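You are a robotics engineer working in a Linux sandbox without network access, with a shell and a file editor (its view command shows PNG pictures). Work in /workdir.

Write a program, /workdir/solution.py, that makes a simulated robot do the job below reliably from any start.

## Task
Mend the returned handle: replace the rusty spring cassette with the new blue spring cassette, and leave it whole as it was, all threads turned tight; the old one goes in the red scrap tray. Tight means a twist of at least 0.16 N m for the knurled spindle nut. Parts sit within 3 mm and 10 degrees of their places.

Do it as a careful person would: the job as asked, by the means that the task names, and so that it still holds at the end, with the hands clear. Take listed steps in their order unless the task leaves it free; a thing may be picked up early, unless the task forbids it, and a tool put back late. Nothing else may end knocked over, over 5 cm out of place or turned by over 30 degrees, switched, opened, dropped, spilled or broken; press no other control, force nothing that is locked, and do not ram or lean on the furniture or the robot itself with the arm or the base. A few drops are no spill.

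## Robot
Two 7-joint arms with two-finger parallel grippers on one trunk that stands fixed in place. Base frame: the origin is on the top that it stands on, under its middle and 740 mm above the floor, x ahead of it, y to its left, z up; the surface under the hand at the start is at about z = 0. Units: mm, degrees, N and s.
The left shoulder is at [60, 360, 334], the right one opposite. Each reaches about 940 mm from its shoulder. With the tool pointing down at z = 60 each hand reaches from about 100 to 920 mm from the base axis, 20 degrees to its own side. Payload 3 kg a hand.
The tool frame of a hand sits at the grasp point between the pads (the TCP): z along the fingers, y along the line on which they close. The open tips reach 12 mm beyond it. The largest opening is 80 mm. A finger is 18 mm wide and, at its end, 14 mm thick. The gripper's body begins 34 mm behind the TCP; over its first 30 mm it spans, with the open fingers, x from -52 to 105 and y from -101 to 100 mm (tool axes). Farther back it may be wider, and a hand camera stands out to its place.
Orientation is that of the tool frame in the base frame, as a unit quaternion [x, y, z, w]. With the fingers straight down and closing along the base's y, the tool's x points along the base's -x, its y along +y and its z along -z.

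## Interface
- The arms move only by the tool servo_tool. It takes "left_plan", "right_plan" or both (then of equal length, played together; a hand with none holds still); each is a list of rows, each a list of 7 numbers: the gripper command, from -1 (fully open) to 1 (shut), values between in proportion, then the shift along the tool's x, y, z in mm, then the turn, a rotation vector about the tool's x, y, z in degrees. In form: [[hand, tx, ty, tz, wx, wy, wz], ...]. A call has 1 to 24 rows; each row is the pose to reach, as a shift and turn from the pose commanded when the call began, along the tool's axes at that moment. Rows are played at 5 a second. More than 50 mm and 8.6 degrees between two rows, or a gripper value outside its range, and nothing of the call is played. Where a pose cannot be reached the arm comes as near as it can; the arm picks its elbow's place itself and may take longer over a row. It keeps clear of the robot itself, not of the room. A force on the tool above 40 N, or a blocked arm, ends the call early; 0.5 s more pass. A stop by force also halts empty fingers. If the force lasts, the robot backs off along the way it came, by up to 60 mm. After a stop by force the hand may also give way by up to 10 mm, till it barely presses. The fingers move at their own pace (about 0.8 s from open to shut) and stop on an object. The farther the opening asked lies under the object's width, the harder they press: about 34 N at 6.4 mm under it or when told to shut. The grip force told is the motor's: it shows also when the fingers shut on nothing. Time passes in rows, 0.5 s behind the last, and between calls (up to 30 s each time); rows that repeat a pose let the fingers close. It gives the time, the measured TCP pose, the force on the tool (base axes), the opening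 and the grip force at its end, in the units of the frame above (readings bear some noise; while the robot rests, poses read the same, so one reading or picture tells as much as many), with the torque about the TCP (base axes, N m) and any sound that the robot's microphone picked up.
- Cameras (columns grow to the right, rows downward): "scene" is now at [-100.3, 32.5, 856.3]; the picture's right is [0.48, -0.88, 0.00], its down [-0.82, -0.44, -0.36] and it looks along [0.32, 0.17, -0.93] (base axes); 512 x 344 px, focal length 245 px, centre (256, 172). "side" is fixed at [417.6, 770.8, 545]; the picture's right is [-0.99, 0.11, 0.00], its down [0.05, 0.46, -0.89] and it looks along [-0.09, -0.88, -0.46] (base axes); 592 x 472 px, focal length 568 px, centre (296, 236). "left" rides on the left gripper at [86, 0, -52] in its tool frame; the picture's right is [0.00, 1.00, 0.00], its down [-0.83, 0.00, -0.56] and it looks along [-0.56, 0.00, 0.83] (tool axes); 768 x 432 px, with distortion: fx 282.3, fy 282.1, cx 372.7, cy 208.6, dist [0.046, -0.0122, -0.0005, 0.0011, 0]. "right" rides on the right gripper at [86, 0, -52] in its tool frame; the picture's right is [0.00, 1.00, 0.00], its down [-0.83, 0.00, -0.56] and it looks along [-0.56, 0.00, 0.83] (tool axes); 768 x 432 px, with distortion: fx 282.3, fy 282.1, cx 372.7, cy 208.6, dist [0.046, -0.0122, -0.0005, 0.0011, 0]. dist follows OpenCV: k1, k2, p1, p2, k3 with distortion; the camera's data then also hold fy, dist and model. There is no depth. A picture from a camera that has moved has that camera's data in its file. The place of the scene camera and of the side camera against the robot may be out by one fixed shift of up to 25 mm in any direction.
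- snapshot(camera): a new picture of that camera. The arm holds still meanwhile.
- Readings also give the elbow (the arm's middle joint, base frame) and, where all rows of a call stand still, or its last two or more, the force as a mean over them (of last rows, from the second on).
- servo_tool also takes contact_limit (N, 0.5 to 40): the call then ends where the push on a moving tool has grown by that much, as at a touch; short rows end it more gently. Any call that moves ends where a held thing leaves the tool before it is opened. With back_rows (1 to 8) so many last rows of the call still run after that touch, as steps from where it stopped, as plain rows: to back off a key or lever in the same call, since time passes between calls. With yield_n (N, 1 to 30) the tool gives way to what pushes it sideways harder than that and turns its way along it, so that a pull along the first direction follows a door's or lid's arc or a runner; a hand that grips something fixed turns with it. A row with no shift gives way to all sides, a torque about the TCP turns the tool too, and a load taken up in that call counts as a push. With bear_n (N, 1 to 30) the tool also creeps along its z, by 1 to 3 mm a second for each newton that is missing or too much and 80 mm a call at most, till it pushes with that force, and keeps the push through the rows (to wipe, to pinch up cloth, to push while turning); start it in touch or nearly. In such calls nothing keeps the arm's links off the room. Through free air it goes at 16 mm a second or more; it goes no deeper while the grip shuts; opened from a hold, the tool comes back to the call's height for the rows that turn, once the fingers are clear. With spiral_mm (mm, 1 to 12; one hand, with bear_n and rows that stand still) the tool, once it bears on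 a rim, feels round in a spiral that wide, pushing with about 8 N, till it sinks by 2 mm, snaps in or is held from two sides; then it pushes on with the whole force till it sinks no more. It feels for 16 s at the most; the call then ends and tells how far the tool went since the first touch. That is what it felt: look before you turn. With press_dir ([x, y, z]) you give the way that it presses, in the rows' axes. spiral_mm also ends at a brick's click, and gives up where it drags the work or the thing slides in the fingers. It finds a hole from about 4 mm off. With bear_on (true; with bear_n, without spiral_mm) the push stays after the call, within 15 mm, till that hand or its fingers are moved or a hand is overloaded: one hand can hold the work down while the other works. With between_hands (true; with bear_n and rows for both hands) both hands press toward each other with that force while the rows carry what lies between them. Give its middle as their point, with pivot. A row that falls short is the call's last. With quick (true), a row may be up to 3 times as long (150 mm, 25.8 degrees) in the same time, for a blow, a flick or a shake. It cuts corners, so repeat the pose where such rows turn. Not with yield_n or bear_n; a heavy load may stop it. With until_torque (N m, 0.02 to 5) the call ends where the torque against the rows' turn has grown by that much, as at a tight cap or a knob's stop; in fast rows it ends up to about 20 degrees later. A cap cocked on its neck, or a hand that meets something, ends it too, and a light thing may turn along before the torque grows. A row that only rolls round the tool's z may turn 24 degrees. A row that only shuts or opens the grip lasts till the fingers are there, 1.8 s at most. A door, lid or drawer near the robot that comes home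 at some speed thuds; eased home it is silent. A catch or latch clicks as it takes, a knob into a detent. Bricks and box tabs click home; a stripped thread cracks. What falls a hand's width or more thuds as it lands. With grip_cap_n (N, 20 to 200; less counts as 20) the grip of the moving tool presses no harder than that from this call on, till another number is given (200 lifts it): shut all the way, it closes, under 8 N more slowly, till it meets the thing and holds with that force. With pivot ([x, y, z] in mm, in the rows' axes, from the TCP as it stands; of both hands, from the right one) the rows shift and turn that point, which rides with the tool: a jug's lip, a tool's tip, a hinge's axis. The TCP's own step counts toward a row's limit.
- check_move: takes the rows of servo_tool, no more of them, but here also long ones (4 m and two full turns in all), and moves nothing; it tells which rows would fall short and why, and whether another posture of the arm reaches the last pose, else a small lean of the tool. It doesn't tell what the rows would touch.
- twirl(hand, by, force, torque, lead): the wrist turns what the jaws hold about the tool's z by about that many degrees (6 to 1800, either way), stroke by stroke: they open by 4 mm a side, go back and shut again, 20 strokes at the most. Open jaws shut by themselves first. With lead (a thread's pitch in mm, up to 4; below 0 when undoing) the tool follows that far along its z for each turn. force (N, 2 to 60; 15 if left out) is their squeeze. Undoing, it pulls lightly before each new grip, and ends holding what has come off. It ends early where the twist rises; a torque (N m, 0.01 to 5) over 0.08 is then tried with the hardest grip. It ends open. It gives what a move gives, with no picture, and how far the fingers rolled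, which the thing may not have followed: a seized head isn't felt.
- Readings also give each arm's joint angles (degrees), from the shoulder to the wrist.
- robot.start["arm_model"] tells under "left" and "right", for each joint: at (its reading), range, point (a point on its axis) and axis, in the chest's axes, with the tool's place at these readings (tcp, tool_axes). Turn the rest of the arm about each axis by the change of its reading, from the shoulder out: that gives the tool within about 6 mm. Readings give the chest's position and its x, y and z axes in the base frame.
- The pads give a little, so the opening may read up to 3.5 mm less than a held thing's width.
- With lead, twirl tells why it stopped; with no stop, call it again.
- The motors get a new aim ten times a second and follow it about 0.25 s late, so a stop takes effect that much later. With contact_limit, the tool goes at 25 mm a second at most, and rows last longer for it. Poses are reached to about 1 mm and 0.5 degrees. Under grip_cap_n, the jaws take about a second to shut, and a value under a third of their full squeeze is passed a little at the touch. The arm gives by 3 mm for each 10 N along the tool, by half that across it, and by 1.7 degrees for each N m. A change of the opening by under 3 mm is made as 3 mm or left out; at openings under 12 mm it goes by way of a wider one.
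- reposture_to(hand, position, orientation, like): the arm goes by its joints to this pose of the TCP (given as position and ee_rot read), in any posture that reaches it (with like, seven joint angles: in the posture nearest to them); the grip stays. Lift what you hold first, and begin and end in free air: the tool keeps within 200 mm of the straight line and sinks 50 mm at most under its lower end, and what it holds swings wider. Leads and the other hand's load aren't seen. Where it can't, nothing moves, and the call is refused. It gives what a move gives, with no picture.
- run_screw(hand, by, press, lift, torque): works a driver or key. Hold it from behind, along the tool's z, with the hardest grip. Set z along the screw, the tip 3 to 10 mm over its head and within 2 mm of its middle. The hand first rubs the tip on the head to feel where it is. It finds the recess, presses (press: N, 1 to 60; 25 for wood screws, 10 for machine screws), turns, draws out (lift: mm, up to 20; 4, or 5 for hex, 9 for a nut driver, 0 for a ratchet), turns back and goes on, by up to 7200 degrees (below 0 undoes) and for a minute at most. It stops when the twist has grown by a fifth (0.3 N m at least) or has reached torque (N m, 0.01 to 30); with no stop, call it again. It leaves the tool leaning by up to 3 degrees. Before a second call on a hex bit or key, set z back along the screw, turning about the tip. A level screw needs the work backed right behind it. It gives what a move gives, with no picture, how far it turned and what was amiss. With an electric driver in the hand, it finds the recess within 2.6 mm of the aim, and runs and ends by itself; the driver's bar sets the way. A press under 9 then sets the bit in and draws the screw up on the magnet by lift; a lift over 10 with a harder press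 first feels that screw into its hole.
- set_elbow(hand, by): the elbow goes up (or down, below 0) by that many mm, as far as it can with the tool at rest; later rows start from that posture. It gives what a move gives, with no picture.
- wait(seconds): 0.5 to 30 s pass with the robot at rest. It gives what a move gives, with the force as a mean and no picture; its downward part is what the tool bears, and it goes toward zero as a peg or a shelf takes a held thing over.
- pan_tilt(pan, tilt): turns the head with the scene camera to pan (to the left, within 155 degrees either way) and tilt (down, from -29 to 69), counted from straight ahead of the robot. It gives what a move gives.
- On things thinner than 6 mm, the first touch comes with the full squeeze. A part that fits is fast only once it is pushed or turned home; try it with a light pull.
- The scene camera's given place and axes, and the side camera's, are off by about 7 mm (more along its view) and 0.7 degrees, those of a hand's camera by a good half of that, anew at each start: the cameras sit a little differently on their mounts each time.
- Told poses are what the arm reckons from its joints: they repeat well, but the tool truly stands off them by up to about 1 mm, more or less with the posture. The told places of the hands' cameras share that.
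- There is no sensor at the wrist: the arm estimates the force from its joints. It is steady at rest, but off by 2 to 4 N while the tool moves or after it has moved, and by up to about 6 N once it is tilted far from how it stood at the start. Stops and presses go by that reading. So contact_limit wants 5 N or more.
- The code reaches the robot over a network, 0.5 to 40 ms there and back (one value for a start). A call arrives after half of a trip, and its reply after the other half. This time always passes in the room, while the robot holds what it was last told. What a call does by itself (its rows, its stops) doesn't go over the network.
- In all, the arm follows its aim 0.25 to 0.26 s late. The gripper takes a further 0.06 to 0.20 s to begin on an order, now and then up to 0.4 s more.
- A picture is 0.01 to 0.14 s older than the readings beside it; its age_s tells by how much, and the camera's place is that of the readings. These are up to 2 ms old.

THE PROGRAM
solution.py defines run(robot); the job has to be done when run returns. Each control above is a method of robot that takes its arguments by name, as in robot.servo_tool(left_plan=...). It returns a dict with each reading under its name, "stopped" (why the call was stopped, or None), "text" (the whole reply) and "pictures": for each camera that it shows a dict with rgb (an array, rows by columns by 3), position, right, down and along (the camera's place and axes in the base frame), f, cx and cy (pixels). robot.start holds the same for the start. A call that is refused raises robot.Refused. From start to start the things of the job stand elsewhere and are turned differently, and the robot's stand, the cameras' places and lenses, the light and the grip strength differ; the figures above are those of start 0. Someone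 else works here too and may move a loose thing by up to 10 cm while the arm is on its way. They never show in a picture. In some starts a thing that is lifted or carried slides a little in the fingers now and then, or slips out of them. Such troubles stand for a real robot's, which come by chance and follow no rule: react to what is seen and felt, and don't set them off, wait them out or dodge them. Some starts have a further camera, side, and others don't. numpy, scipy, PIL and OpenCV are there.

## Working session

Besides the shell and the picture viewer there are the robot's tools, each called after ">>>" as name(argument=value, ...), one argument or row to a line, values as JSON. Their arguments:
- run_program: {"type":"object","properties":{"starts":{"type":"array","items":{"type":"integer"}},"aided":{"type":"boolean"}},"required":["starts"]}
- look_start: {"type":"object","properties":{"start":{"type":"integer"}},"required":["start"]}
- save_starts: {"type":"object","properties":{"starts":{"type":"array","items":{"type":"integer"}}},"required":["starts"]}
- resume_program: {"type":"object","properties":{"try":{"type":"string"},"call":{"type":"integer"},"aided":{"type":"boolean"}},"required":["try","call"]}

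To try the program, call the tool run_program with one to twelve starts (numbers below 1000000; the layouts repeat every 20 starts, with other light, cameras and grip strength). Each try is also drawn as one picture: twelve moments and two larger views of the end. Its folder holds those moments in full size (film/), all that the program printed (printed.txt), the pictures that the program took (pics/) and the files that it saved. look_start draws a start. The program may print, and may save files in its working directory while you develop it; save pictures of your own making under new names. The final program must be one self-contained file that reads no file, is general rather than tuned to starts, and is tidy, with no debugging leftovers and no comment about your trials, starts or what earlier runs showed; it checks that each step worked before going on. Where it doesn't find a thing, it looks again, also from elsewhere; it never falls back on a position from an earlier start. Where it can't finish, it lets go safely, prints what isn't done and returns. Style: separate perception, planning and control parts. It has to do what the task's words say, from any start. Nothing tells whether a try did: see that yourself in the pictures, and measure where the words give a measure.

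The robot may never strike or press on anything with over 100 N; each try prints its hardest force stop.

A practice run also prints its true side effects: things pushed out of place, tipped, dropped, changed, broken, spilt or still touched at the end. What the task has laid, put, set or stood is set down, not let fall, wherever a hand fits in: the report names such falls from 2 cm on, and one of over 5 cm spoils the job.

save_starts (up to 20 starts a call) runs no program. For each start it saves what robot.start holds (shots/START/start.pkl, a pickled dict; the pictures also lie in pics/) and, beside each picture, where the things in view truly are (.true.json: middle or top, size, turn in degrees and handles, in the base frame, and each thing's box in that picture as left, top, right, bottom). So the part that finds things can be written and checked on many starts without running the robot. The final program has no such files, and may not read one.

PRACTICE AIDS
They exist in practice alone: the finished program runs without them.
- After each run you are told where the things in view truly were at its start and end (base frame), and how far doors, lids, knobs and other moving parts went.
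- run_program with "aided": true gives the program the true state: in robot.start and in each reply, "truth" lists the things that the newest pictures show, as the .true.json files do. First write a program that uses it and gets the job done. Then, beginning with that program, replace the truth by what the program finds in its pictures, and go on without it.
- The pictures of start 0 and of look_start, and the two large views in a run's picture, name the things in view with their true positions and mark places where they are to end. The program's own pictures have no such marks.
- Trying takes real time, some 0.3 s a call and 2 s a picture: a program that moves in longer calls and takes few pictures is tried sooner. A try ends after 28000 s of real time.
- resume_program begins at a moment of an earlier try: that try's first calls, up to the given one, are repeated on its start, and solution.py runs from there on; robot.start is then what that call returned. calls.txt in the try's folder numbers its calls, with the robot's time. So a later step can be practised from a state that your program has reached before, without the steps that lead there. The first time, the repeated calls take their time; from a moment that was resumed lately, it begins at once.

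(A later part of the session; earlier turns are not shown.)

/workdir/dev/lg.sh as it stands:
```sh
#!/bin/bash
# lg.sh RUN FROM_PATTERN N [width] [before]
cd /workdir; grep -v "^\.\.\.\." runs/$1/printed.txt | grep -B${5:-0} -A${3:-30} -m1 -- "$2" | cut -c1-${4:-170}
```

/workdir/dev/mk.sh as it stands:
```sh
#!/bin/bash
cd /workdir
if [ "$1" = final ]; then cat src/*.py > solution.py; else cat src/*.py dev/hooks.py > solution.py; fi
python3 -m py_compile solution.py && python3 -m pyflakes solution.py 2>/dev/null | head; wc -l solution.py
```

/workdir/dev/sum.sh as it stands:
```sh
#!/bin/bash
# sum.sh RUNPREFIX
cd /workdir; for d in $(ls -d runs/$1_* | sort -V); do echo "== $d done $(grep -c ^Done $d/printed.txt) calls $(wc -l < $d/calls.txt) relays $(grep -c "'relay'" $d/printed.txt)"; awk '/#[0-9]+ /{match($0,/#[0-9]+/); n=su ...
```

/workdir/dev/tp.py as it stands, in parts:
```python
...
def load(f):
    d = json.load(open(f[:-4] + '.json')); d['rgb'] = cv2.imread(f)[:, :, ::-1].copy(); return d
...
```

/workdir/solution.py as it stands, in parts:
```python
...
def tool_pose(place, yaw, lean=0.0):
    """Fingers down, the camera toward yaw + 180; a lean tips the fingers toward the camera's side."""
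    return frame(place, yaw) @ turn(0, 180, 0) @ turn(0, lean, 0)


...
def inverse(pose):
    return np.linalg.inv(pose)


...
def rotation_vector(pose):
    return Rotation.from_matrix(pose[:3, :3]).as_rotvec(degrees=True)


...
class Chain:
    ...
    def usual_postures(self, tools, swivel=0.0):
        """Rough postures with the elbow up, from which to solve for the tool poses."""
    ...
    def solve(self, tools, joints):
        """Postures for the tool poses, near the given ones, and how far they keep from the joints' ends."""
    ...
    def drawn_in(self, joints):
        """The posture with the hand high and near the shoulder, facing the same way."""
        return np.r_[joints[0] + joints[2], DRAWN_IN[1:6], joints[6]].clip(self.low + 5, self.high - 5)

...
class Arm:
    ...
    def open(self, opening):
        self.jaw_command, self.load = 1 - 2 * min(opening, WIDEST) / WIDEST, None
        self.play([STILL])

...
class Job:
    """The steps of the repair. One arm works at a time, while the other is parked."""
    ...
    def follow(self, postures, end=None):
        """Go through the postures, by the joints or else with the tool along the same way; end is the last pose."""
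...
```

>>> run_program(
  starts=[0,2,5,6,7,15],
  aided=true,
)

```text
start 0: the program crashed; ended at 10 s after 7 calls; force stops 0; side effects: none; picture: runs/020_start0/film.png
truly, at the start (base frame, mm): blue spring cassette middle [23.0, -157.0, 7.0], turned 40.0 degrees; dust cup middle [200.0, -70.0, 100.0], turned -90.0 degrees; red scrap tray top [190.0, 210.0, 4.0], turned -90.0 degrees; foam block middle [770.0, 290.0, 130.0]; returns carton middle [520.0, 360.0, 65.0], turned -88.0 degrees; foam block middle [870.0, 290.0, 130.0]; handle leaflet middle [484.0, -49.0, 133.0], turned -87.0 degrees; test bin middle [520.0, -550.0, 38.0], turned -93.0 degrees; open lock box middle [900.0, -30.0, 155.0], turned 90.0 degrees; foam block middle [970.0, 290.0, 130.0]
truly, at the end (base frame, mm): blue spring cassette middle [23.0, -157.0, 7.0], turned 40.0 degrees; dust cup middle [200.0, -70.0, 100.0], turned -90.0 degrees; red scrap tray top [190.0, 210.0, 4.0], turned -90.0 degrees; handle leaflet middle [484.0, -49.0, 133.0], turned -87.0 degrees
...................................................................................................................................................................................................................................................................................................................................................................................................................................................................................................................................................................................................................................................................................................................................................................................................................................................................................................................................................................................................................................................................................................................................................................................................................
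Traceback (most recent call last):
  File "solution.py", line 1498, in run
    try: _run(_Spy(robot))
         ~~~~^^^^^^^^^^^^^
  File "solution.py", line 1428, in run
    steps[0][1]()
    ~~~~~~~~~~~^^
  File "solution.py", line 1126, in survey
    for view in self.overviews():
                ~~~~~~~~~~~~~~^^
  File "solution.py", line 1116, in overviews
    yield from self.views_of(self.survey_spots[-1], (430, STRAIGHT_DOWN))
  File "solution.py", line 1109, in views_of
    yield self.arm.look()
          ~~~~~~~~~~~~~^^
  File "solution.py", line 972, in look
    return View(self.call("snapshot", camera=self.side)["pictures"][self.side], self.mount_error)
                ~~~~~~~~~^^^^^^^^^^^^^^^^^^^^^^^^^^^^^^
  File "solution.py", line 965, in call
    self.read(reply)
    ~~~~~~~~~^^^^^^^
  File "solution.py", line 954, in read
    self.pose = shift(*reading("position"))
                       ~~~~~~~^^^^^^^^^^^^
  File "solution.py", line 952, in reading
    return np.array(reply[f"{self.side}_{name}"], float)
                    ~~~~~^^^^^^^^^^^^^^^^^^^^^^^
KeyError: 'right_position'

start 2: the program crashed; ended at 9 s after 7 calls; force stops 0; side effects: none; picture: runs/020_start2/film.png
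truly, at the start (base frame, mm): blue spring cassette middle [184.0, -262.0, 7.0], turned -34.0 degrees; dust cup middle [250.0, -20.0, 100.0], turned -90.0 degrees; red scrap tray top [240.0, 260.0, 4.0], turned -90.0 degrees; returns carton middle [570.0, 410.0, 65.0], turned -88.0 degrees; foam block middle [820.0, 340.0, 130.0]; handle leaflet middle [440.0, -103.0, 133.0], turned -100.0 degrees; test bin middle [570.0, -500.0, 38.0], turned -93.0 degrees; red scrap tray middle [240.0, 260.0, 13.0], turned -90.0 degrees
truly, at the end (base frame, mm): blue spring cassette middle [184.0, -262.0, 7.0], turned -34.0 degrees; dust cup middle [250.0, -20.0, 100.0], turned -90.0 degrees; red scrap tray top [240.0, 260.0, 4.0], turned -90.0 degrees; handle leaflet middle [440.0, -103.0, 133.0], turned -100.0 degrees
...................................................................................................................................................................................................................................................................................................................................................................................................................................................................................................................................................................................................................................................................................................................................................................................................................................................................................................................................................................................................................................................................................................................................................................................................................
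Traceback (most recent call last):
  File "solution.py", line 1498, in run
    try: _run(_Spy(robot))
         ~~~~^^^^^^^^^^^^^
  File "solution.py", line 1428, in run
    steps[0][1]()
    ~~~~~~~~~~~^^
  File "solution.py", line 1126, in survey
    for view in self.overviews():
                ~~~~~~~~~~~~~~^^
  File "solution.py", line 1116, in overviews
    yield from self.views_of(self.survey_spots[-1], (430, STRAIGHT_DOWN))
  File "solution.py", line 1109, in views_of
    yield self.arm.look()
          ~~~~~~~~~~~~~^^
  File "solution.py", line 972, in look
    return View(self.call("snapshot", camera=self.side)["pictures"][self.side], self.mount_error)
                ~~~~~~~~~^^^^^^^^^^^^^^^^^^^^^^^^^^^^^^
  File "solution.py", line 965, in call
    self.read(reply)
    ~~~~~~~~~^^^^^^^
  File "solution.py", line 954, in read
    self.pose = shift(*reading("position"))
                       ~~~~~~~^^^^^^^^^^^^
  File "solution.py", line 952, in reading
    return np.array(reply[f"{self.side}_{name}"], float)
                    ~~~~~^^^^^^^^^^^^^^^^^^^^^^^
KeyError: 'right_position'

start 5: the program crashed; ended at 9 s after 7 calls; force stops 0; side effects: none; picture: runs/020_start5/film.png
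truly, at the start (base frame, mm): blue spring cassette middle [192.0, -250.0, 7.0], turned -164.0 degrees; dust cup middle [250.0, 80.0, 100.0], turned -90.0 degrees; red scrap tray top [240.0, 360.0, 4.0], turned -90.0 degrees; returns carton middle [570.0, 510.0, 65.0], turned -88.0 degrees; handle leaflet middle [460.0, 124.0, 133.0], turned -90.0 degrees; foam block middle [820.0, 440.0, 130.0]; red scrap tray middle [240.0, 360.0, 13.0], turned -90.0 degrees
truly, at the end (base frame, mm): blue spring cassette middle [192.0, -250.0, 7.0], turned -164.0 degrees; dust cup middle [250.0, 80.0, 100.0], turned -90.0 degrees; red scrap tray top [240.0, 360.0, 4.0], turned -90.0 degrees; handle leaflet middle [460.0, 124.0, 133.0], turned -90.0 degrees; returns carton middle [570.0, 510.0, 65.0], turned -88.0 degrees
...................................................................................................................................................................................................................................................................................................................................................................................................................................................................................................................................................................................................................................................................................................................................................................................................................................................................................................................................................................................................................................................................................................................................................................................................................
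Traceback (most recent call last):
  File "solution.py", line 1498, in run
    try: _run(_Spy(robot))
         ~~~~^^^^^^^^^^^^^
  File "solution.py", line 1428, in run
    steps[0][1]()
    ~~~~~~~~~~~^^
  File "solution.py", line 1126, in survey
    for view in self.overviews():
                ~~~~~~~~~~~~~~^^
  File "solution.py", line 1116, in overviews
    yield from self.views_of(self.survey_spots[-1], (430, STRAIGHT_DOWN))
  File "solution.py", line 1109, in views_of
    yield self.arm.look()
          ~~~~~~~~~~~~~^^
  File "solution.py", line 972, in look
    return View(self.call("snapshot", camera=self.side)["pictures"][self.side], self.mount_error)
                ~~~~~~~~~^^^^^^^^^^^^^^^^^^^^^^^^^^^^^^
  File "solution.py", line 965, in call
    self.read(reply)
    ~~~~~~~~~^^^^^^^
  File "solution.py", line 954, in read
    self.pose = shift(*reading("position"))
                       ~~~~~~~^^^^^^^^^^^^
  File "solution.py", line 952, in reading
    return np.array(reply[f"{self.side}_{name}"], float)
                    ~~~~~^^^^^^^^^^^^^^^^^^^^^^^
KeyError: 'right_position'

start 6: the program crashed; ended at 9 s after 7 calls; force stops 0; side effects: none; picture: runs/020_start6/film.png
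truly, at the start (base frame, mm): blue spring cassette middle [212.0, 18.0, 7.0], turned -126.0 degrees; dust cup middle [300.0, -20.0, 100.0], turned -90.0 degrees; red scrap tray top [290.0, 260.0, 4.0], turned -90.0 degrees; handle leaflet middle [503.0, 8.0, 133.0], turned -81.0 degrees; returns carton middle [620.0, 410.0, 65.0], turned -88.0 degrees; red scrap tray middle [290.0, 260.0, 13.0], turned -90.0 degrees; open lock box middle [1000.0, 20.0, 155.0], turned 90.0 degrees
truly, at the end (base frame, mm): blue spring cassette middle [212.0, 18.0, 7.0], turned -126.0 degrees; dust cup middle [300.0, -20.0, 100.0], turned -90.0 degrees; red scrap tray top [290.0, 260.0, 4.0], turned -90.0 degrees; handle leaflet middle [503.0, 8.0, 133.0], turned -81.0 degrees
...................................................................................................................................................................................................................................................................................................................................................................................................................................................................................................................................................................................................................................................................................................................................................................................................................................................................................................................................................................................................................................................................................................................................................................................................................
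Traceback (most recent call last):
  File "solution.py", line 1498, in run
    try: _run(_Spy(robot))
         ~~~~^^^^^^^^^^^^^
  File "solution.py", line 1428, in run
    steps[0][1]()
    ~~~~~~~~~~~^^
  File "solution.py", line 1126, in survey
    for view in self.overviews():
                ~~~~~~~~~~~~~~^^
  File "solution.py", line 1116, in overviews
    yield from self.views_of(self.survey_spots[-1], (430, STRAIGHT_DOWN))
  File "solution.py", line 1109, in views_of
    yield self.arm.look()
          ~~~~~~~~~~~~~^^
  File "solution.py", line 972, in look
    return View(self.call("snapshot", camera=self.side)["pictures"][self.side], self.mount_error)
                ~~~~~~~~~^^^^^^^^^^^^^^^^^^^^^^^^^^^^^^
  File "solution.py", line 965, in call
    self.read(reply)
    ~~~~~~~~~^^^^^^^
  File "solution.py", line 954, in read
    self.pose = shift(*reading("position"))
                       ~~~~~~~^^^^^^^^^^^^
  File "solution.py", line 952, in reading
    return np.array(reply[f"{self.side}_{name}"], float)
                    ~~~~~^^^^^^^^^^^^^^^^^^^^^^^
KeyError: 'right_position'

start 7: the program crashed; ended at 9 s after 7 calls; force stops 0; side effects: none; picture: runs/020_start7/film.png
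truly, at the start (base frame, mm): blue spring cassette middle [293.0, -276.0, 7.0], turned -120.0 degrees; dust cup middle [300.0, -20.0, 100.0], turned -90.0 degrees; red scrap tray top [290.0, 260.0, 4.0], turned -90.0 degrees; handle leaflet middle [520.0, 1.0, 133.0], turned -94.0 degrees; returns carton middle [620.0, 410.0, 65.0], turned -88.0 degrees; foam block middle [870.0, 340.0, 130.0]; red scrap tray middle [290.0, 260.0, 13.0], turned -90.0 degrees
truly, at the end (base frame, mm): blue spring cassette middle [293.0, -276.0, 7.0], turned -120.0 degrees; dust cup middle [300.0, -20.0, 100.0], turned -90.0 degrees; red scrap tray top [290.0, 260.0, 4.0], turned -90.0 degrees; handle leaflet middle [520.0, 1.0, 133.0], turned -94.0 degrees
...................................................................................................................................................................................................................................................................................................................................................................................................................................................................................................................................................................................................................................................................................................................................................................................................................................................................................................................................................................................................................................................................................................................................................................................................................
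Traceback (most recent call last):
  File "solution.py", line 1498, in run
    try: _run(_Spy(robot))
         ~~~~^^^^^^^^^^^^^
  File "solution.py", line 1428, in run
    steps[0][1]()
    ~~~~~~~~~~~^^
  File "solution.py", line 1126, in survey
    for view in self.overviews():
                ~~~~~~~~~~~~~~^^
  File "solution.py", line 1116, in overviews
    yield from self.views_of(self.survey_spots[-1], (430, STRAIGHT_DOWN))
  File "solution.py", line 1109, in views_of
    yield self.arm.look()
          ~~~~~~~~~~~~~^^
  File "solution.py", line 972, in look
    return View(self.call("snapshot", camera=self.side)["pictures"][self.side], self.mount_error)
                ~~~~~~~~~^^^^^^^^^^^^^^^^^^^^^^^^^^^^^^
  File "solution.py", line 965, in call
    self.read(reply)
    ~~~~~~~~~^^^^^^^
  File "solution.py", line 954, in read
    self.pose = shift(*reading("position"))
                       ~~~~~~~^^^^^^^^^^^^
  File "solution.py", line 952, in reading
    return np.array(reply[f"{self.side}_{name}"], float)
                    ~~~~~^^^^^^^^^^^^^^^^^^^^^^^
KeyError: 'right_position'

start 15: the program crashed; ended at 9 s after 7 calls; force stops 0; side effects: none; picture: runs/020_start15/film.png
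truly, at the start (base frame, mm): blue spring cassette middle [37.0, -111.0, 7.0], turned -15.0 degrees; dust cup middle [250.0, 30.0, 100.0], turned -90.0 degrees; red scrap tray top [240.0, 310.0, 4.0], turned -90.0 degrees; returns carton middle [570.0, 460.0, 65.0], turned -88.0 degrees; handle leaflet middle [457.0, -33.0, 133.0], turned -101.0 degrees; red scrap tray middle [240.0, 310.0, 13.0], turned -90.0 degrees; foam block middle [820.0, 390.0, 130.0]
truly, at the end (base frame, mm): blue spring cassette middle [37.0, -111.0, 7.0], turned -15.0 degrees; dust cup middle [250.0, 30.0, 100.0], turned -90.0 degrees; red scrap tray top [240.0, 310.0, 4.0], turned -90.0 degrees; handle leaflet middle [457.0, -33.0, 133.0], turned -101.0 degrees
...................................................................................................................................................................................................................................................................................................................................................................................................................................................................................................................................................................................................................................................................................................................................................................................................................................................................................................................................................................................................................................................................................................................................................................................................................
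Traceback (most recent call last):
  File "solution.py", line 1498, in run
    try: _run(_Spy(robot))
         ~~~~^^^^^^^^^^^^^
  File "solution.py", line 1428, in run
    steps[0][1]()
    ~~~~~~~~~~~^^
  File "solution.py", line 1126, in survey
    for view in self.overviews():
                ~~~~~~~~~~~~~~^^
  File "solution.py", line 1116, in overviews
    yield from self.views_of(self.survey_spots[-1], (430, STRAIGHT_DOWN))
  File "solution.py", line 1109, in views_of
    yield self.arm.look()
          ~~~~~~~~~~~~~^^
  File "solution.py", line 972, in look
    return View(self.call("snapshot", camera=self.side)["pictures"][self.side], self.mount_error)
                ~~~~~~~~~^^^^^^^^^^^^^^^^^^^^^^^^^^^^^^
  File "solution.py", line 965, in call
    self.read(reply)
    ~~~~~~~~~^^^^^^^
  File "solution.py", line 954, in read
    self.pose = shift(*reading("position"))
                       ~~~~~~~^^^^^^^^^^^^
  File "solution.py", line 952, in reading
    return np.array(reply[f"{self.side}_{name}"], float)
                    ~~~~~^^^^^^^^^^^^^^^^^^^^^^^
KeyError: 'right_position'
```

```bash
cd /workdir && sed -i 's/return View(self.call("snapshot", camera=self.side)/return View(self.robot.snapshot(camera=self.side)/' src/d_control.py && dev/mk.sh
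```

```text
1499 solution.py
```

>>> run_program(
  starts=[2],
  aided=true,
)

```text
start 2: the program ran to its end; ended at 648 s after 295 calls; force stops 0; side effects: none; picture: runs/021_start2/film.png
truly, at the start (base frame, mm): blue spring cassette middle [184.0, -262.0, 7.0], turned -34.0 degrees; dust cup middle [250.0, -20.0, 100.0], turned -90.0 degrees; red scrap tray top [240.0, 260.0, 4.0], turned -90.0 degrees; returns carton middle [570.0, 410.0, 65.0], turned -88.0 degrees; foam block middle [820.0, 340.0, 130.0]; handle leaflet middle [440.0, -103.0, 133.0], turned -100.0 degrees; test bin middle [570.0, -500.0, 38.0], turned -93.0 degrees; red scrap tray middle [240.0, 260.0, 13.0], turned -90.0 degrees
truly, at the end (base frame, mm): blue spring cassette middle [125.0, -238.0, 7.0], turned -30.0 degrees; stop cam middle [250.0, -73.0, 85.0], turned -89.0 degrees; knurled spindle nut middle [249.0, 33.0, 86.0], turned -18.0 degrees; dust cup middle [141.0, -79.0, 20.0], turned -90.0 degrees; rusty spring cassette middle [260.0, 256.0, 11.0], turned 1.0 degrees; red scrap tray top [240.0, 260.0, 4.0], turned -90.0 degrees; test bin middle [570.0, -500.0, 38.0], turned -93.0 degrees
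 the blue cassette; fit the stop cam; fit the nut and turn it tight; press on the dust cup.
   #283 633s l servo1  (137.2 -212.2 72.8 y96.5 t20.0) f[2,1,2] op79.7/0  
   #284 636s l repos  (208.9 -154.5 252.3 y119.9 t17.1) q[67,0,8,135,-22,36,-146] f[0,-2,1] op79.7/0  dq 4
   #285 637s l repos  (154.8 -18.4 387.7 y137.8 t0.4) q[76,-30,0,140,0,70,-146] f[0,0,1] op79.7/0  dq 0
   #286 639s l repos  (383.6 142.2 387.9 y-131.5 t0.3) q[34,-30,0,140,0,70,-98] f[2,0,2] op79.7/0  dq 0
   #287 641s l repos  (446.3 415.1 387.9 y-40.6 t0.2) q[-7,-30,-1,140,0,70,-48] f[1,0,1] op79.7/0  dq 1
   #288 643s l repos  (310.1 659.3 387.7 y50.2 t0.2) q[-50,-30,0,140,0,70,0] f[0,-1,0] op79.7/0  dq 0
   #289 644s l repos  (348.8 697.5 390.0 y48.1 t11.2) q[-20,-23,-30,132,0,68,0] f[-1,0,2] op79.7/0  dq 0
   #290 646s l repos  (383.3 742.7 362.2 y48.5 t14.5) q[8,-16,-59,123,1,67,-1] f[0,-2,3] op79.7/0  dq 2
   #291 648s l repos  (412.8 786.4 355.0 y49.9 t9.9) q[40,-10,-90,115,0,65,0] f[0,0,1] op79.7/0  dq 0
.........................................................................................................................................................................................................................................................................................................................................................................................................................................................................................................................................................................................................................................................................................................................................................................................................................................................................................................................................................................................................................................................................................................................................................................................................................................................................................................................................................................................................................................................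...................................................................................................
```

```bash
cd /workdir; dev/sum.sh 021
```

```text
== runs/021_start2 done 5 calls 291 relays 13
   #94    REFUSED reposture_to left [ 182. -255.   91.] [  79.   33.    0.  110.   -0.   37. -105.] it found no way there; nothing moved
   #100 The blue: the hand fell short of its place.
   #115 The blue: the hand fell short of its place.
   #127 The blue: the hand fell short of its place.
   #138 The blue: the hand fell short of its place.
   #154 The blue: the hand fell short of its place.
   #161    REFUSED reposture_to left [ 140. -241.   90.] [ 82.  30.   0. 115.  -0.  35. -17.] it found no way there; nothing moved
   #167 The blue: the hand fell short of its place.
   #176    REFUSED reposture_to left [ 140. -241.   90.] [ 52.  35.  31. 114. -28.  39.   1.] it found no way there; nothing moved
   #182 The blue: the hand fell short of its place.
   #198 The blue: the hand fell short of its place.
   #215 The blue: the hand fell short of its place.
```

```bash
cd /workdir && dev/lg.sh 021_start2 "Done: put the rusty" 62; dev/lg.sh 021_start2 "#1 " 6
```

```text
Done: put the rusty cassette in the scrap tray
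  leg blue spri ('left', '(182.2 -255.2 15.5 y176.5 t0.0)', 'aside 0', 'direct', 'cost 6.3') 3.2s
   #92 347s l repos  (299.5 255.8 200.0 y-0.5 t29.8) q[64,-30,-49,160,-11,70,30] f[2,-1,-1] op57.5/0  dq 4
   #93 349s l repos  (416.0 47.9 259.6 y-87.1 t10.0) q[68,-3,-26,131,-6,60,-40] f[2,0,0] op57.5/0  dq 1
   #94 351s l repos  (272.3 -255.1 199.8 y176.4 t0.3) q[72,26,-1,103,0,52,-113] f[2,1,1] op57.5/0  dq 0
   REFUSED reposture_to left [ 182. -255.   91.] [  79.   33.    0.  110.   -0.   37. -105.] it found no way there; nothing moved
   #95 352s l servo2  (250.7 -258.9 171.6 y176.6 t0.3) f[2,0,0] op57.5/0  
   #96 353s l servo2  (227.5 -259.4 143.9 y176.6 t0.3) f[0,0,1] op57.5/0  
   #97 354s l servo2  (205.7 -258.6 116.6 y176.6 t0.3) f[2,1,0] op57.5/0  
   #98 355s l servo2  (188.0 -255.4 96.8 y176.6 t0.3) f[1,-1,1] op57.5/0 left hand out of reach, approached as far as the arm can: row 2 (row 2: the arm would meet the ro
   #99 356s l servo1  (188.2 -255.6 97.1 y176.6 t0.2) f[1,-1,1] op57.5/0 left hand out of reach, approached as far as the arm can: row 1 (row 1: the arm would meet the ro
   #100 356s l servo1  (188.2 -255.6 97.1 y176.6 t0.2) f[1,-1,1] op57.5/0 left hand out of reach, approached as far as the arm can: row 1 (row 1: the arm would meet the r
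The blue spring cassette: the hand fell short of its place. Trying again.
   #101 357s l servo1  (188.2 -255.6 97.1 y176.6 t0.2) f[1,0,1] op57.5/0  
   #102 358s l repos  (278.6 -255.3 150.2 y176.6 t0.3) q[68,31,2,103,-1,46,-112] f[1,2,0] op57.5/0  dq 1
   #103 360s l repos  (287.8 -242.1 160.9 y142.9 t17.0) q[61,24,8,119,-10,20,-141] f[1,0,0] op57.5/0  dq 2
   #104 361s l repos  (261.2 -214.8 189.4 y104.7 t33.9) q[53,18,13,134,-26,-5,-164] f[3,0,1] op57.5/0  dq 9
   #105 363s l repos  (171.1 -214.2 189.7 y104.7 t33.8) q[92,14,-16,140,-17,-8,-160] f[1,0,1] op57.5/0  dq 7
   #106 look left 
  find blue spri 520 (180.5 -261.5 0.0 y-33.8 t0.0) share 1.00 TRUE [184.0, -262.0, 7.0] y-34.0 t0
  leg blue spri ('left', '(182.0 -261.6 16.9 y-3.8 t10.0)', 'aside 0', 'relay', 'cost 5.7') 3.1s
   #107 369s l repos  (260.9 -214.1 189.1 y104.7 t33.9) q[56,17,11,135,-22,-6,-167] f[-1,0,2] op57.5/0  dq 1
   #108 372s l repos  (308.4 -242.7 157.9 y-127.3 t14.6) q[60,26,7,116,-6,24,-55] f[1,-1,1] op57.5/0  dq 0
   #109 376s l repos  (284.9 -262.5 149.6 y-3.8 t9.9) q[68,34,0,97,11,54,58] f[3,1,2] op57.5/0  dq 2
   #110 376s l repos  (195.0 -262.0 90.7 y-3.8 t9.8) q[74,36,3,105,11,43,64] f[2,1,1] op57.5/0  dq 1
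   #111 look left 
  find blue spri 12 (180.7 -261.0 0.0 y-32.7 t0.0) share 0.90 TRUE [183.0, -262.0, 7.0] y-34.0 t0
   #112 377s l servo1  (195.2 -262.0 90.8 y-3.8 t9.9) f[2,0,1] op57.5/0  
   #113 378s l servo2  (194.0 -262.3 87.6 y-3.9 t9.9) f[1,1,1] op57.5/0 left hand out of reach, approached as far as the arm can: row 1 (row 1: the arm would meet the rob
   #114 379s l servo2  (194.1 -262.2 87.8 y-3.9 t9.9) f[1,1,1] op57.5/0 left hand out of reach, approached as far as the arm can: row 1 (row 1: the arm would meet the rob
   #115 379s l servo2  (194.1 -262.2 87.7 y-3.9 t9.9) f[1,1,1] op57.5/0 left hand out of reach, approached as far as the arm can: row 1 (row 1: the arm would meet the rob
The blue spring cassette: the hand fell short of its place. Trying again.
   #116 380s l servo1  (194.1 -262.2 87.7 y-3.9 t9.9) f[1,1,1] op57.5/0  
   #117 382s l repos  (221.4 -250.2 189.4 y14.8 t34.1) q[58,28,10,104,35,59,61] f[2,-1,0] op57.5/0  dq 1
   #118 look left 
  find blue spri 520 (121.8 -237.7 0.0 y-29.9 t0.0) share 0.96 TRUE [125.0, -238.0, 7.0] y-30.0 t0
  leg blue spri ('left', '(139.2 -233.0 18.0 y95.1 t20.0)', 'aside -18', 'relay', 'cost 10.8') 3.2s
   #119 388s r repos  (416.1 -784.1 317.5 y-49.7 t10.0) q[60,-12,-109,115,-2,65,2] f[1,1,-1] op79.9/0  dq 4
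   #120 392s l repos  (243.1 -222.7 152.1 y-121.3 t16.1) q[58,23,13,118,18,34,-66] f[0,0,0] op57.5/0  dq 2
   #121 395s l repos  (227.0 -207.5 150.1 y95.2 t20.2) q[58,19,15,132,-1,10,-193] f[1,2,1] op57.5/0  dq 4
   #122 397s l repos  (137.0 -206.8 88.6 y95.1 t20.0) q[78,25,3,135,-2,0,-182] f[2,0,2] op57.5/0  dq 4
   #123 look left 
  find blue spri 12 (121.6 -237.6 0.0 y-28.5 t0.0) share 0.95 TRUE [125.0, -238.0, 7.0] y-30.0 t0
   #124 398s l servo1  (137.1 -206.8 88.6 y95.1 t20.0) f[2,0,2] op79.7/0  
   #125 399s l servo2  (137.6 -212.4 73.8 y95.7 t20.1) f[0,1,1] op79.7/0 left hand out of reach, approached as far as the arm can: row 2 (row 2: the arm would meet the ro
   #126 399s l servo1  (137.5 -212.4 74.2 y95.6 t20.1) f[0,0,1] op79.7/0 left hand out of reach, approached as far as the arm can: row 1 (row 1: the arm would meet the ro
   #127 400s l servo1  (137.5 -212.4 74.2 y95.6 t20.1) f[0,0,1] op79.7/0 left hand out of reach, approached as far as the arm can: row 1 (row 1: the arm would meet the ro
The blue spring cassette: the hand fell short of its place. Trying again.
   #128 401s l servo1  (137.5 -212.4 74.2 y95.6 t20.1) f[0,0,1] op79.7/0  
   #129 402s l repos  (133.0 -207.8 131.0 y98.2 t27.1) q[100,21,-20,138,-20,-5,-157] f[1,0,0] op79.7/0  dq 5
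   #130 404s l repos  (110.6 -196.1 189.4 y105.1 t34.1) q[124,14,-42,145,-18,-9,-150] f[0,-1,1] op79.7/0  dq 10
   #131 look left 
  find blue spri 520 (122.0 -237.7 0.0 y-29.7 t0.0) share 1.00 TRUE [125.0, -238.0, 7.0] y-30.0 t0
  leg blue spri ('left', '(139.4 -233.0 18.0 y95.3 t20.0)', 'aside -18', 'relay', 'cost 11.5') 3.5s
   #132 410s l repos  (127.8 -198.3 123.7 y97.9 t25.2) q[94,20,-15,138,-30,-3,-150] f[1,0,1] op79.7/0  dq 2
   #133 412s l repos  (136.7 -207.5 89.0 y95.2 t20.0) q[64,27,12,132,-40,3,-152] f[1,0,1] op79.7/0  dq 3
   #134 look left 
  find blue spri 12 (122.3 -237.7 0.0 y-28.2 t0.0) share 0.94 TRUE [125.0, -238.0, 7.0] y-30.0 t0
   #135 412s l servo1  (136.8 -207.2 88.8 y95.4 t20.0) f[1,0,1] op79.7/0  
   #136 413s l servo2  (137.4 -212.7 73.0 y95.8 t20.0) f[1,1,1] op79.7/0 left hand out of reach, approached as far as the arm can: row 2 (row 2: the arm would meet the ro
   #137 414s l servo1  (137.5 -212.7 73.0 y95.8 t20.0) f[1,1,1] op79.7/0 left hand out of reach, approached as far as the arm can: row 1 (row 1: the arm would meet the ro
   #138 415s l servo1  (137.5 -212.6 73.0 y95.8 t20.0) f[1,1,1] op79.7/0 left hand out of reach, approached as far as the arm can: row 1 (row 1: the arm would meet the ro
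The blue spring cassette: the hand fell short of its place. Trying again.
   #1 1s l repos  (434.6 251.2 388.0 y-0.8 t0.3) q[15,-30,1,140,0,70,15] f[2,-1,0] op79.9/0  dq 1
   #2 3s l repos  (502.3 400.3 389.6 y13.8 t11.5) q[23,-23,-29,132,1,68,10] f[0,-1,2] op79.9/0  dq 2
   #3 4s l repos  (503.2 592.7 362.0 y31.4 t14.7) q[30,-16,-58,123,1,67,4] f[0,0,1] op79.9/0  dq 2
   #4 7s l repos  (413.2 786.1 355.4 y49.9 t10.1) q[40,-10,-90,115,0,65,0] f[2,0,0] op79.9/0  dq 0
   #5 8s r repos  (447.8 -316.6 387.9 y0.0 t0.1) q[6,-30,0,140,0,70,6] f[1,0,-2] op79.9/0  dq 0
   #6 10s r repos  (331.8 -59.8 339.2 y0.0 t33.9) q[33,-9,4,126,20,90,32] f[0,-3,-1] op79.9/0  dq 2
   #7 look right 
```

View /workdir/runs/021_start2/film.png

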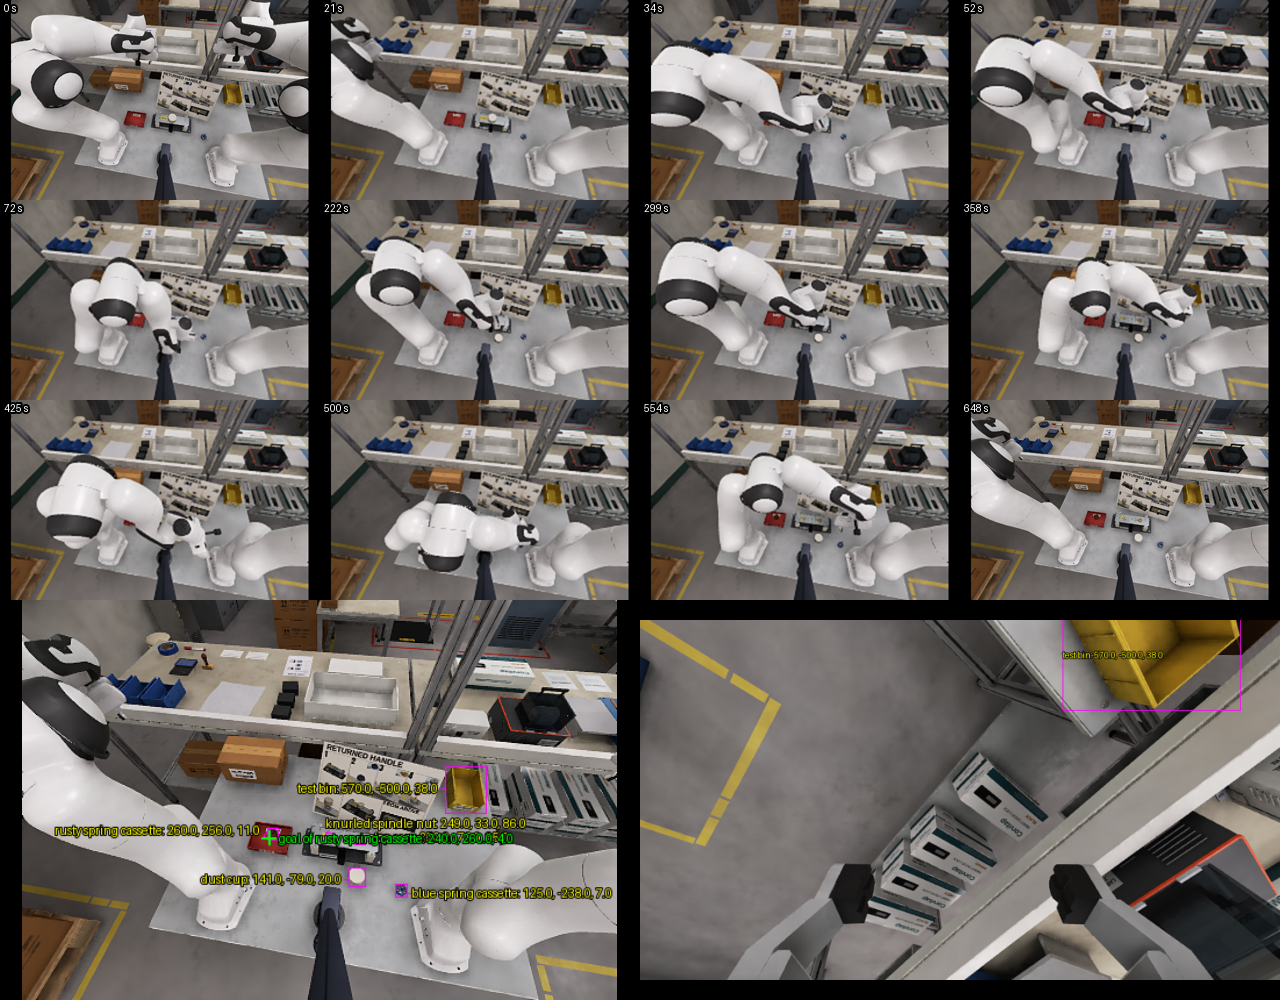

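```bash
cd /workdir && cat > dev/x3.py <<'EOF'

def run(robot):
    import pickle, re
    job = Job(robot); room = job.room
    mode = {2: 'other', 7: 'mast', 1: 'own'}[MODE(robot)]
    for side in ("left", "right"):
        job.arm = job.arms[side]
        job.follow([room.chains[side].drawn_in(job.arm.joints), room.parking[side]])
    out = []; side = 'left'
    arm = job.arm = job.arms[side]; ch = room.chains[side]
    home = ch.solve(*(lambda T: (T, ch.usual_postures(T)))(tool_pose((330, -50, 260), 0)[None]))[0][0]
    job.follow([home])
    centre = np.array({'other': (60, -360), 'mast': (0, 0), 'own': (60, 360)}[mode], float)
    for bearing in {'other': (-15, 15, 45, 75, 100), 'mast': (-80, -45, 0, 45), 'own': (0, -30, -60)}[mode]:
        u = np.array([np.cos(np.radians(bearing)), np.sin(np.radians(bearing))])
        for name, dyaw, lean in (('tip', 0, 65), ('cam', 0, 0), ('side', 90, 0), ('block', 180, 0)):
            for z in ((15, 45, 75, 105, 135, 165, 200) if name == 'tip' else (-20, 15, 45, 75, 105, 135)):
                poses = [tool_pose((*(centre + 250 * u), 260), bearing + dyaw, lean), tool_pose((*(centre + 250 * u), z), bearing + dyaw, lean), tool_pose((*centre, z), bearing + dyaw, lean)]
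                if dyaw == 180: poses = [tool_pose((330, -50, 260), bearing + 90)] + poses if bearing < 0 else [tool_pose((330, -50, 260), bearing - 90)] + poses
                rows = [[-1, *r[:3, 3], *rotation_vector(r)] for r in (inverse(arm.aim) @ p for p in poses)]
                text = robot.check_move(left_plan=rows)['text']
                m = re.findall(r'row (\d+): ([^;]*); short by ([\d.]+) mm and ([\d.]+) deg', text)
                out.append((mode, bearing, name, z, poses[-1], u, len(poses), m))
        pickle.dump(out, open('probe.pkl', 'wb'))
    print(text)

def MODE(robot):
    t = {t['name']: t for t in robot.start['truth']}['blue spring cassette']['centre']
    return {184: 2, 293: 7, 358: 1}[int(t[0])]
EOF
cat src/*.py dev/x3.py > solution.py
```

```text
(no output)
```

>>> run_program(
  starts=[2,7,1],
  aided=true,
)

```text
start 2: the program ran to its end; ended at 19 s after 135 calls; force stops 0; side effects: none; picture: runs/022_start2/film.png
truly, at the start (base frame, mm): blue spring cassette middle [184.0, -262.0, 7.0], turned -34.0 degrees; dust cup middle [250.0, -20.0, 100.0], turned -90.0 degrees; red scrap tray top [240.0, 260.0, 4.0], turned -90.0 degrees; returns carton middle [570.0, 410.0, 65.0], turned -88.0 degrees; foam block middle [820.0, 340.0, 130.0]; handle leaflet middle [440.0, -103.0, 133.0], turned -100.0 degrees; test bin middle [570.0, -500.0, 38.0], turned -93.0 degrees; red scrap tray middle [240.0, 260.0, 13.0], turned -90.0 degrees
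truly, at the end (base frame, mm): blue spring cassette middle [184.0, -262.0, 7.0], turned -34.0 degrees; dust cup middle [250.0, -20.0, 100.0], turned -90.0 degrees; red scrap tray top [240.0, 260.0, 4.0], turned -90.0 degrees; handle leaflet middle [440.0, -103.0, 133.0], turned -100.0 degrees; red scrap tray middle [240.0, 260.0, 13.0], turned -90.0 degrees
left hand would fall short: row 2, 3, 4 (row 2: the arm would meet the robot's body; short by 19.0 mm and 5.0 degrees; no clear posture reaches the last pose from here)

start 7: the program ran to its end; ended at 21 s after 111 calls; force stops 0; side effects: none; picture: runs/022_start7/film.png
truly, at the start (base frame, mm): blue spring cassette middle [293.0, -276.0, 7.0], turned -120.0 degrees; dust cup middle [300.0, -20.0, 100.0], turned -90.0 degrees; red scrap tray top [290.0, 260.0, 4.0], turned -90.0 degrees; handle leaflet middle [520.0, 1.0, 133.0], turned -94.0 degrees; returns carton middle [620.0, 410.0, 65.0], turned -88.0 degrees; foam block middle [870.0, 340.0, 130.0]; red scrap tray middle [290.0, 260.0, 13.0], turned -90.0 degrees
truly, at the end (base frame, mm): blue spring cassette middle [293.0, -276.0, 7.0], turned -120.0 degrees; dust cup middle [300.0, -20.0, 100.0], turned -90.0 degrees; red scrap tray top [290.0, 260.0, 4.0], turned -90.0 degrees; handle leaflet middle [520.0, 1.0, 133.0], turned -94.0 degrees; red scrap tray middle [290.0, 260.0, 13.0], turned -90.0 degrees
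left hand would fall short: row 3, 4 (row 3: joint 2, 4 at its end (1 is at the shoulder); short by 115.0 mm and 0.0 degrees; no clear posture reaches the last pose from here)

start 1: the program ran to its end; ended at 19 s after 86 calls; force stops 0; side effects: none; picture: runs/022_start1/film.png
truly, at the start (base frame, mm): blue spring cassette middle [358.0, -275.0, 7.0], turned -49.0 degrees; dust cup middle [300.0, -20.0, 100.0], turned -90.0 degrees; red scrap tray top [290.0, 260.0, 4.0], turned -90.0 degrees; returns carton middle [620.0, 410.0, 65.0], turned -88.0 degrees; handle leaflet middle [539.0, 37.0, 133.0], turned -80.0 degrees; foam block middle [870.0, 340.0, 130.0]; test bin middle [620.0, -500.0, 38.0], turned -93.0 degrees; red scrap tray middle [290.0, 260.0, 13.0], turned -90.0 degrees
truly, at the end (base frame, mm): blue spring cassette middle [358.0, -275.0, 7.0], turned -49.0 degrees; dust cup middle [300.0, -20.0, 100.0], turned -90.0 degrees; red scrap tray top [290.0, 260.0, 4.0], turned -90.0 degrees; handle leaflet middle [539.0, 37.0, 133.0], turned -80.0 degrees; red scrap tray middle [290.0, 260.0, 13.0], turned -90.0 degrees
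left hand would fall short: row 2, 3, 4 (row 2: joint 2, 7 at its end (1 is at the shoulder); short by 15.0 mm and 6.0 degrees; no clear posture reaches the last pose from here)
```

```bash
cd /workdir && cat > dev/t10.py <<'EOF'
import pickle, itertools
for k in (2,7,1):
    D=pickle.load(open(f'runs/022_start{k}/probe.pkl','rb'))
    for key,G in itertools.groupby(D,key=lambda r:r[:3]):
        print(key,' '.join('%d:%s'%(r[3],'/'.join(('' if int(m[0])==r[6] else 'r'+m[0]+' ')+{"the arm would meet the robot's body":'','the arm would meet the other arm':'A'}.get(m[1],'?')+str(int(float(m[2])))+('' if float(m[3])<2 else '*') for m in r[7])) for r in G))
EOF
python3 dev/t10.py
```

```text
('other', -15, 'tip') 15:r1 ?128* 45:r1 ?128* 75:r1 ?128* 105:r1 ?128* 135:r1 ?128* 165:r1 ?128* 200:r1 ?128*
('other', -15, 'cam') -20:r1 ?28 15:r1 ?28 45:r1 ?28 75:r1 ?28 105:r1 ?28 135:r1 ?28
('other', -15, 'side') -20:r1 ?47* 15:r1 ?47* 45:r1 ?47* 75:r1 ?47* 105:r1 ?47* 135:r1 ?47*
('other', -15, 'block') -20:r2 297* 15:r2 297* 45:r2 297* 75:r2 297* 105:r2 297* 135:r2 297*
('other', 15, 'tip') 15:99 45:112 75:112 105:112 135:112 165:A74 200:A86
('other', 15, 'cam') -20:212 15:212 45:212 75:212 105:A177 135:A181
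('other', 15, 'side') -20:r1 54* 15:r1 54* 45:r1 54* 75:r1 54* 105:r1 54* 135:r1 54*
('other', 15, 'block') -20:155 15:155 45:155 75:A155 105:A165 135:A132
('other', 45, 'tip') 15:100 45:111 75:111 105:111 135:111 165:A70 200:A73
('other', 45, 'cam') -20:214 15:214 45:214 75:214 105:A177 135:A173
('other', 45, 'side') -20:r1 57* 15:r1 57* 45:r1 57* 75:r1 57* 105:r1 57* 135:r1 57*
('other', 45, 'block') -20:156 15:156 45:156 75:156 105:156 135:A135
('other', 75, 'tip') 15:99 45:111 75:111 105:111 135:111 165:103 200:A77
('other', 75, 'cam') -20:r1 20* 15:r1 20* 45:r1 20* 75:r1 20* 105:r1 20* 135:r1 20*
('other', 75, 'side') -20:r1 101* 15:r1 101* 45:r1 101* 75:r1 101* 105:r1 101* 135:r1 101*
('other', 75, 'block') -20:155 15:155 45:155 75:155 105:155 135:A141
('other', 100, 'tip') 15:r1 52* 45:r1 52* 75:r1 52* 105:r1 52* 135:r1 52* 165:r1 52* 200:r1 52*
('other', 100, 'cam') -20:r1 111* 15:r1 111* 45:r1 111* 75:r1 111* 105:r1 111* 135:r1 111*
('other', 100, 'side') -20:r1 16* 15:r1 16* 45:r1 16* 75:r1 16* 105:r1 16* 135:r1 16*
('other', 100, 'block') -20:r2 19* 15:r2 19* 45:r2 19* 75:r2 19* 105:r2 19* 135:r2 19*
('mast', -80, 'tip') 15:r1 A126* 45:r1 A126* 75:r1 A126* 105:r1 A126* 135:r1 A126* 165:r1 A126* 200:r1 A126*
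('mast', -80, 'cam') -20:r1 A114* 15:r1 A114* 45:r1 A114* 75:r1 A114* 105:r1 A114* 135:r1 A114*
('mast', -80, 'side') -20:r1 A76* 15:r1 A76* 45:r1 A76* 75:r1 A76* 105:r1 A76* 135:r1 A76*
('mast', -80, 'block') -20:r2 133* 15:r2 133* 45:r2 133* 75:r2 133* 105:r2 133* 135:r2 133*
('mast', -45, 'tip') 15:30 45:52 75:5 105: 135: 165: 200:
('mast', -45, 'cam') -20:172 15:146 45:135 75:125 105:124 135:112
('mast', -45, 'side') -20:156 15:165 45:165 75:167 105:156 135:154
('mast', -45, 'block') -20:r2 102* 15:r2 102* 45:r2 102* 75:r2 102* 105:r2 102* 135:r2 102*
('mast', 0, 'tip') 15:29 45:51 75: 105: 135: 165: 200:
('mast', 0, 'cam') -20:161 15:143 45:125 75:119 105:113 135:105
('mast', 0, 'side') -20:160 15:179 45:169 75:166 105:167 135:170
('mast', 0, 'block') -20:106 15:85 45:85 75:67 105:60 135:54
('mast', 45, 'tip') 15:29 45:51 75:5 105: 135:?197 165:?214 200:219
('mast', 45, 'cam') -20:r2 ?269 15:r2 ?234 45:r2 ?205 75:r2 ?174 105:r2 ?145 135:r2 ?115
('mast', 45, 'side') -20:r1 ?39* 15:r1 ?39* 45:r1 ?39* 75:r1 ?39* 105:r1 ?39* 135:r1 ?39*
('mast', 45, 'block') -20:r3 ?269 15:r3 ?234 45:r3 ?205 75:r3 ?174 105:r3 ?145 135:r3 ?115
('own', 0, 'tip') 15:98 45:111 75:111 105:111 135:111 165:101 200:70
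('own', 0, 'cam') -20:r2 230 15:r2 194 45:r2 165 75:r2 134 105:r2 104 135:r2 74
('own', 0, 'side') -20:r2 244 15:r2 208 45:r2 ?195 75:r2 149 105:r2 ?136 135:r2 ?105
('own', 0, 'block') -20:r3 230 15:r3 194 45:r3 165 75:r3 134 105:r3 104 135:r3 74
('own', -30, 'tip') 15:100 45:112 75:112 105:112 135:112 165:103 200:80
('own', -30, 'cam') -20:r2 ?196 15:r2 ?160 45:r2 ?129 75:r2 ?102 105:r2 ?68 135:r2 ?41
('own', -30, 'side') -20:r2 ?196 15:r2 ?160 45:r2 ?129 75:r2 ?102 105:r2 ?68 135:r2 ?41
('own', -30, 'block') -20:r2 40* 15:r2 40* 45:r2 40* 75:r2 40* 105:r2 40* 135:r2 40*
('own', -60, 'tip') 15:102 45:112 75:112 105:112 135:112 165:103 200:75
('own', -60, 'cam') -20:r2 ?197 15:r2 ?160 45:r2 ?129 75:r2 ?103 105:r2 ?68 135:r2 ?42
('own', -60, 'side') -20:r2 ?197 15:r2 ?160 45:r2 ?129 75:r2 ?103 105:r2 ?68 135:r2 ?42
('own', -60, 'block') -20:r2 ?15* 15:r2 ?15* 45:r2 ?15* 75:r2 ?15* 105:r2 ?15* 135:r2 ?15*
```

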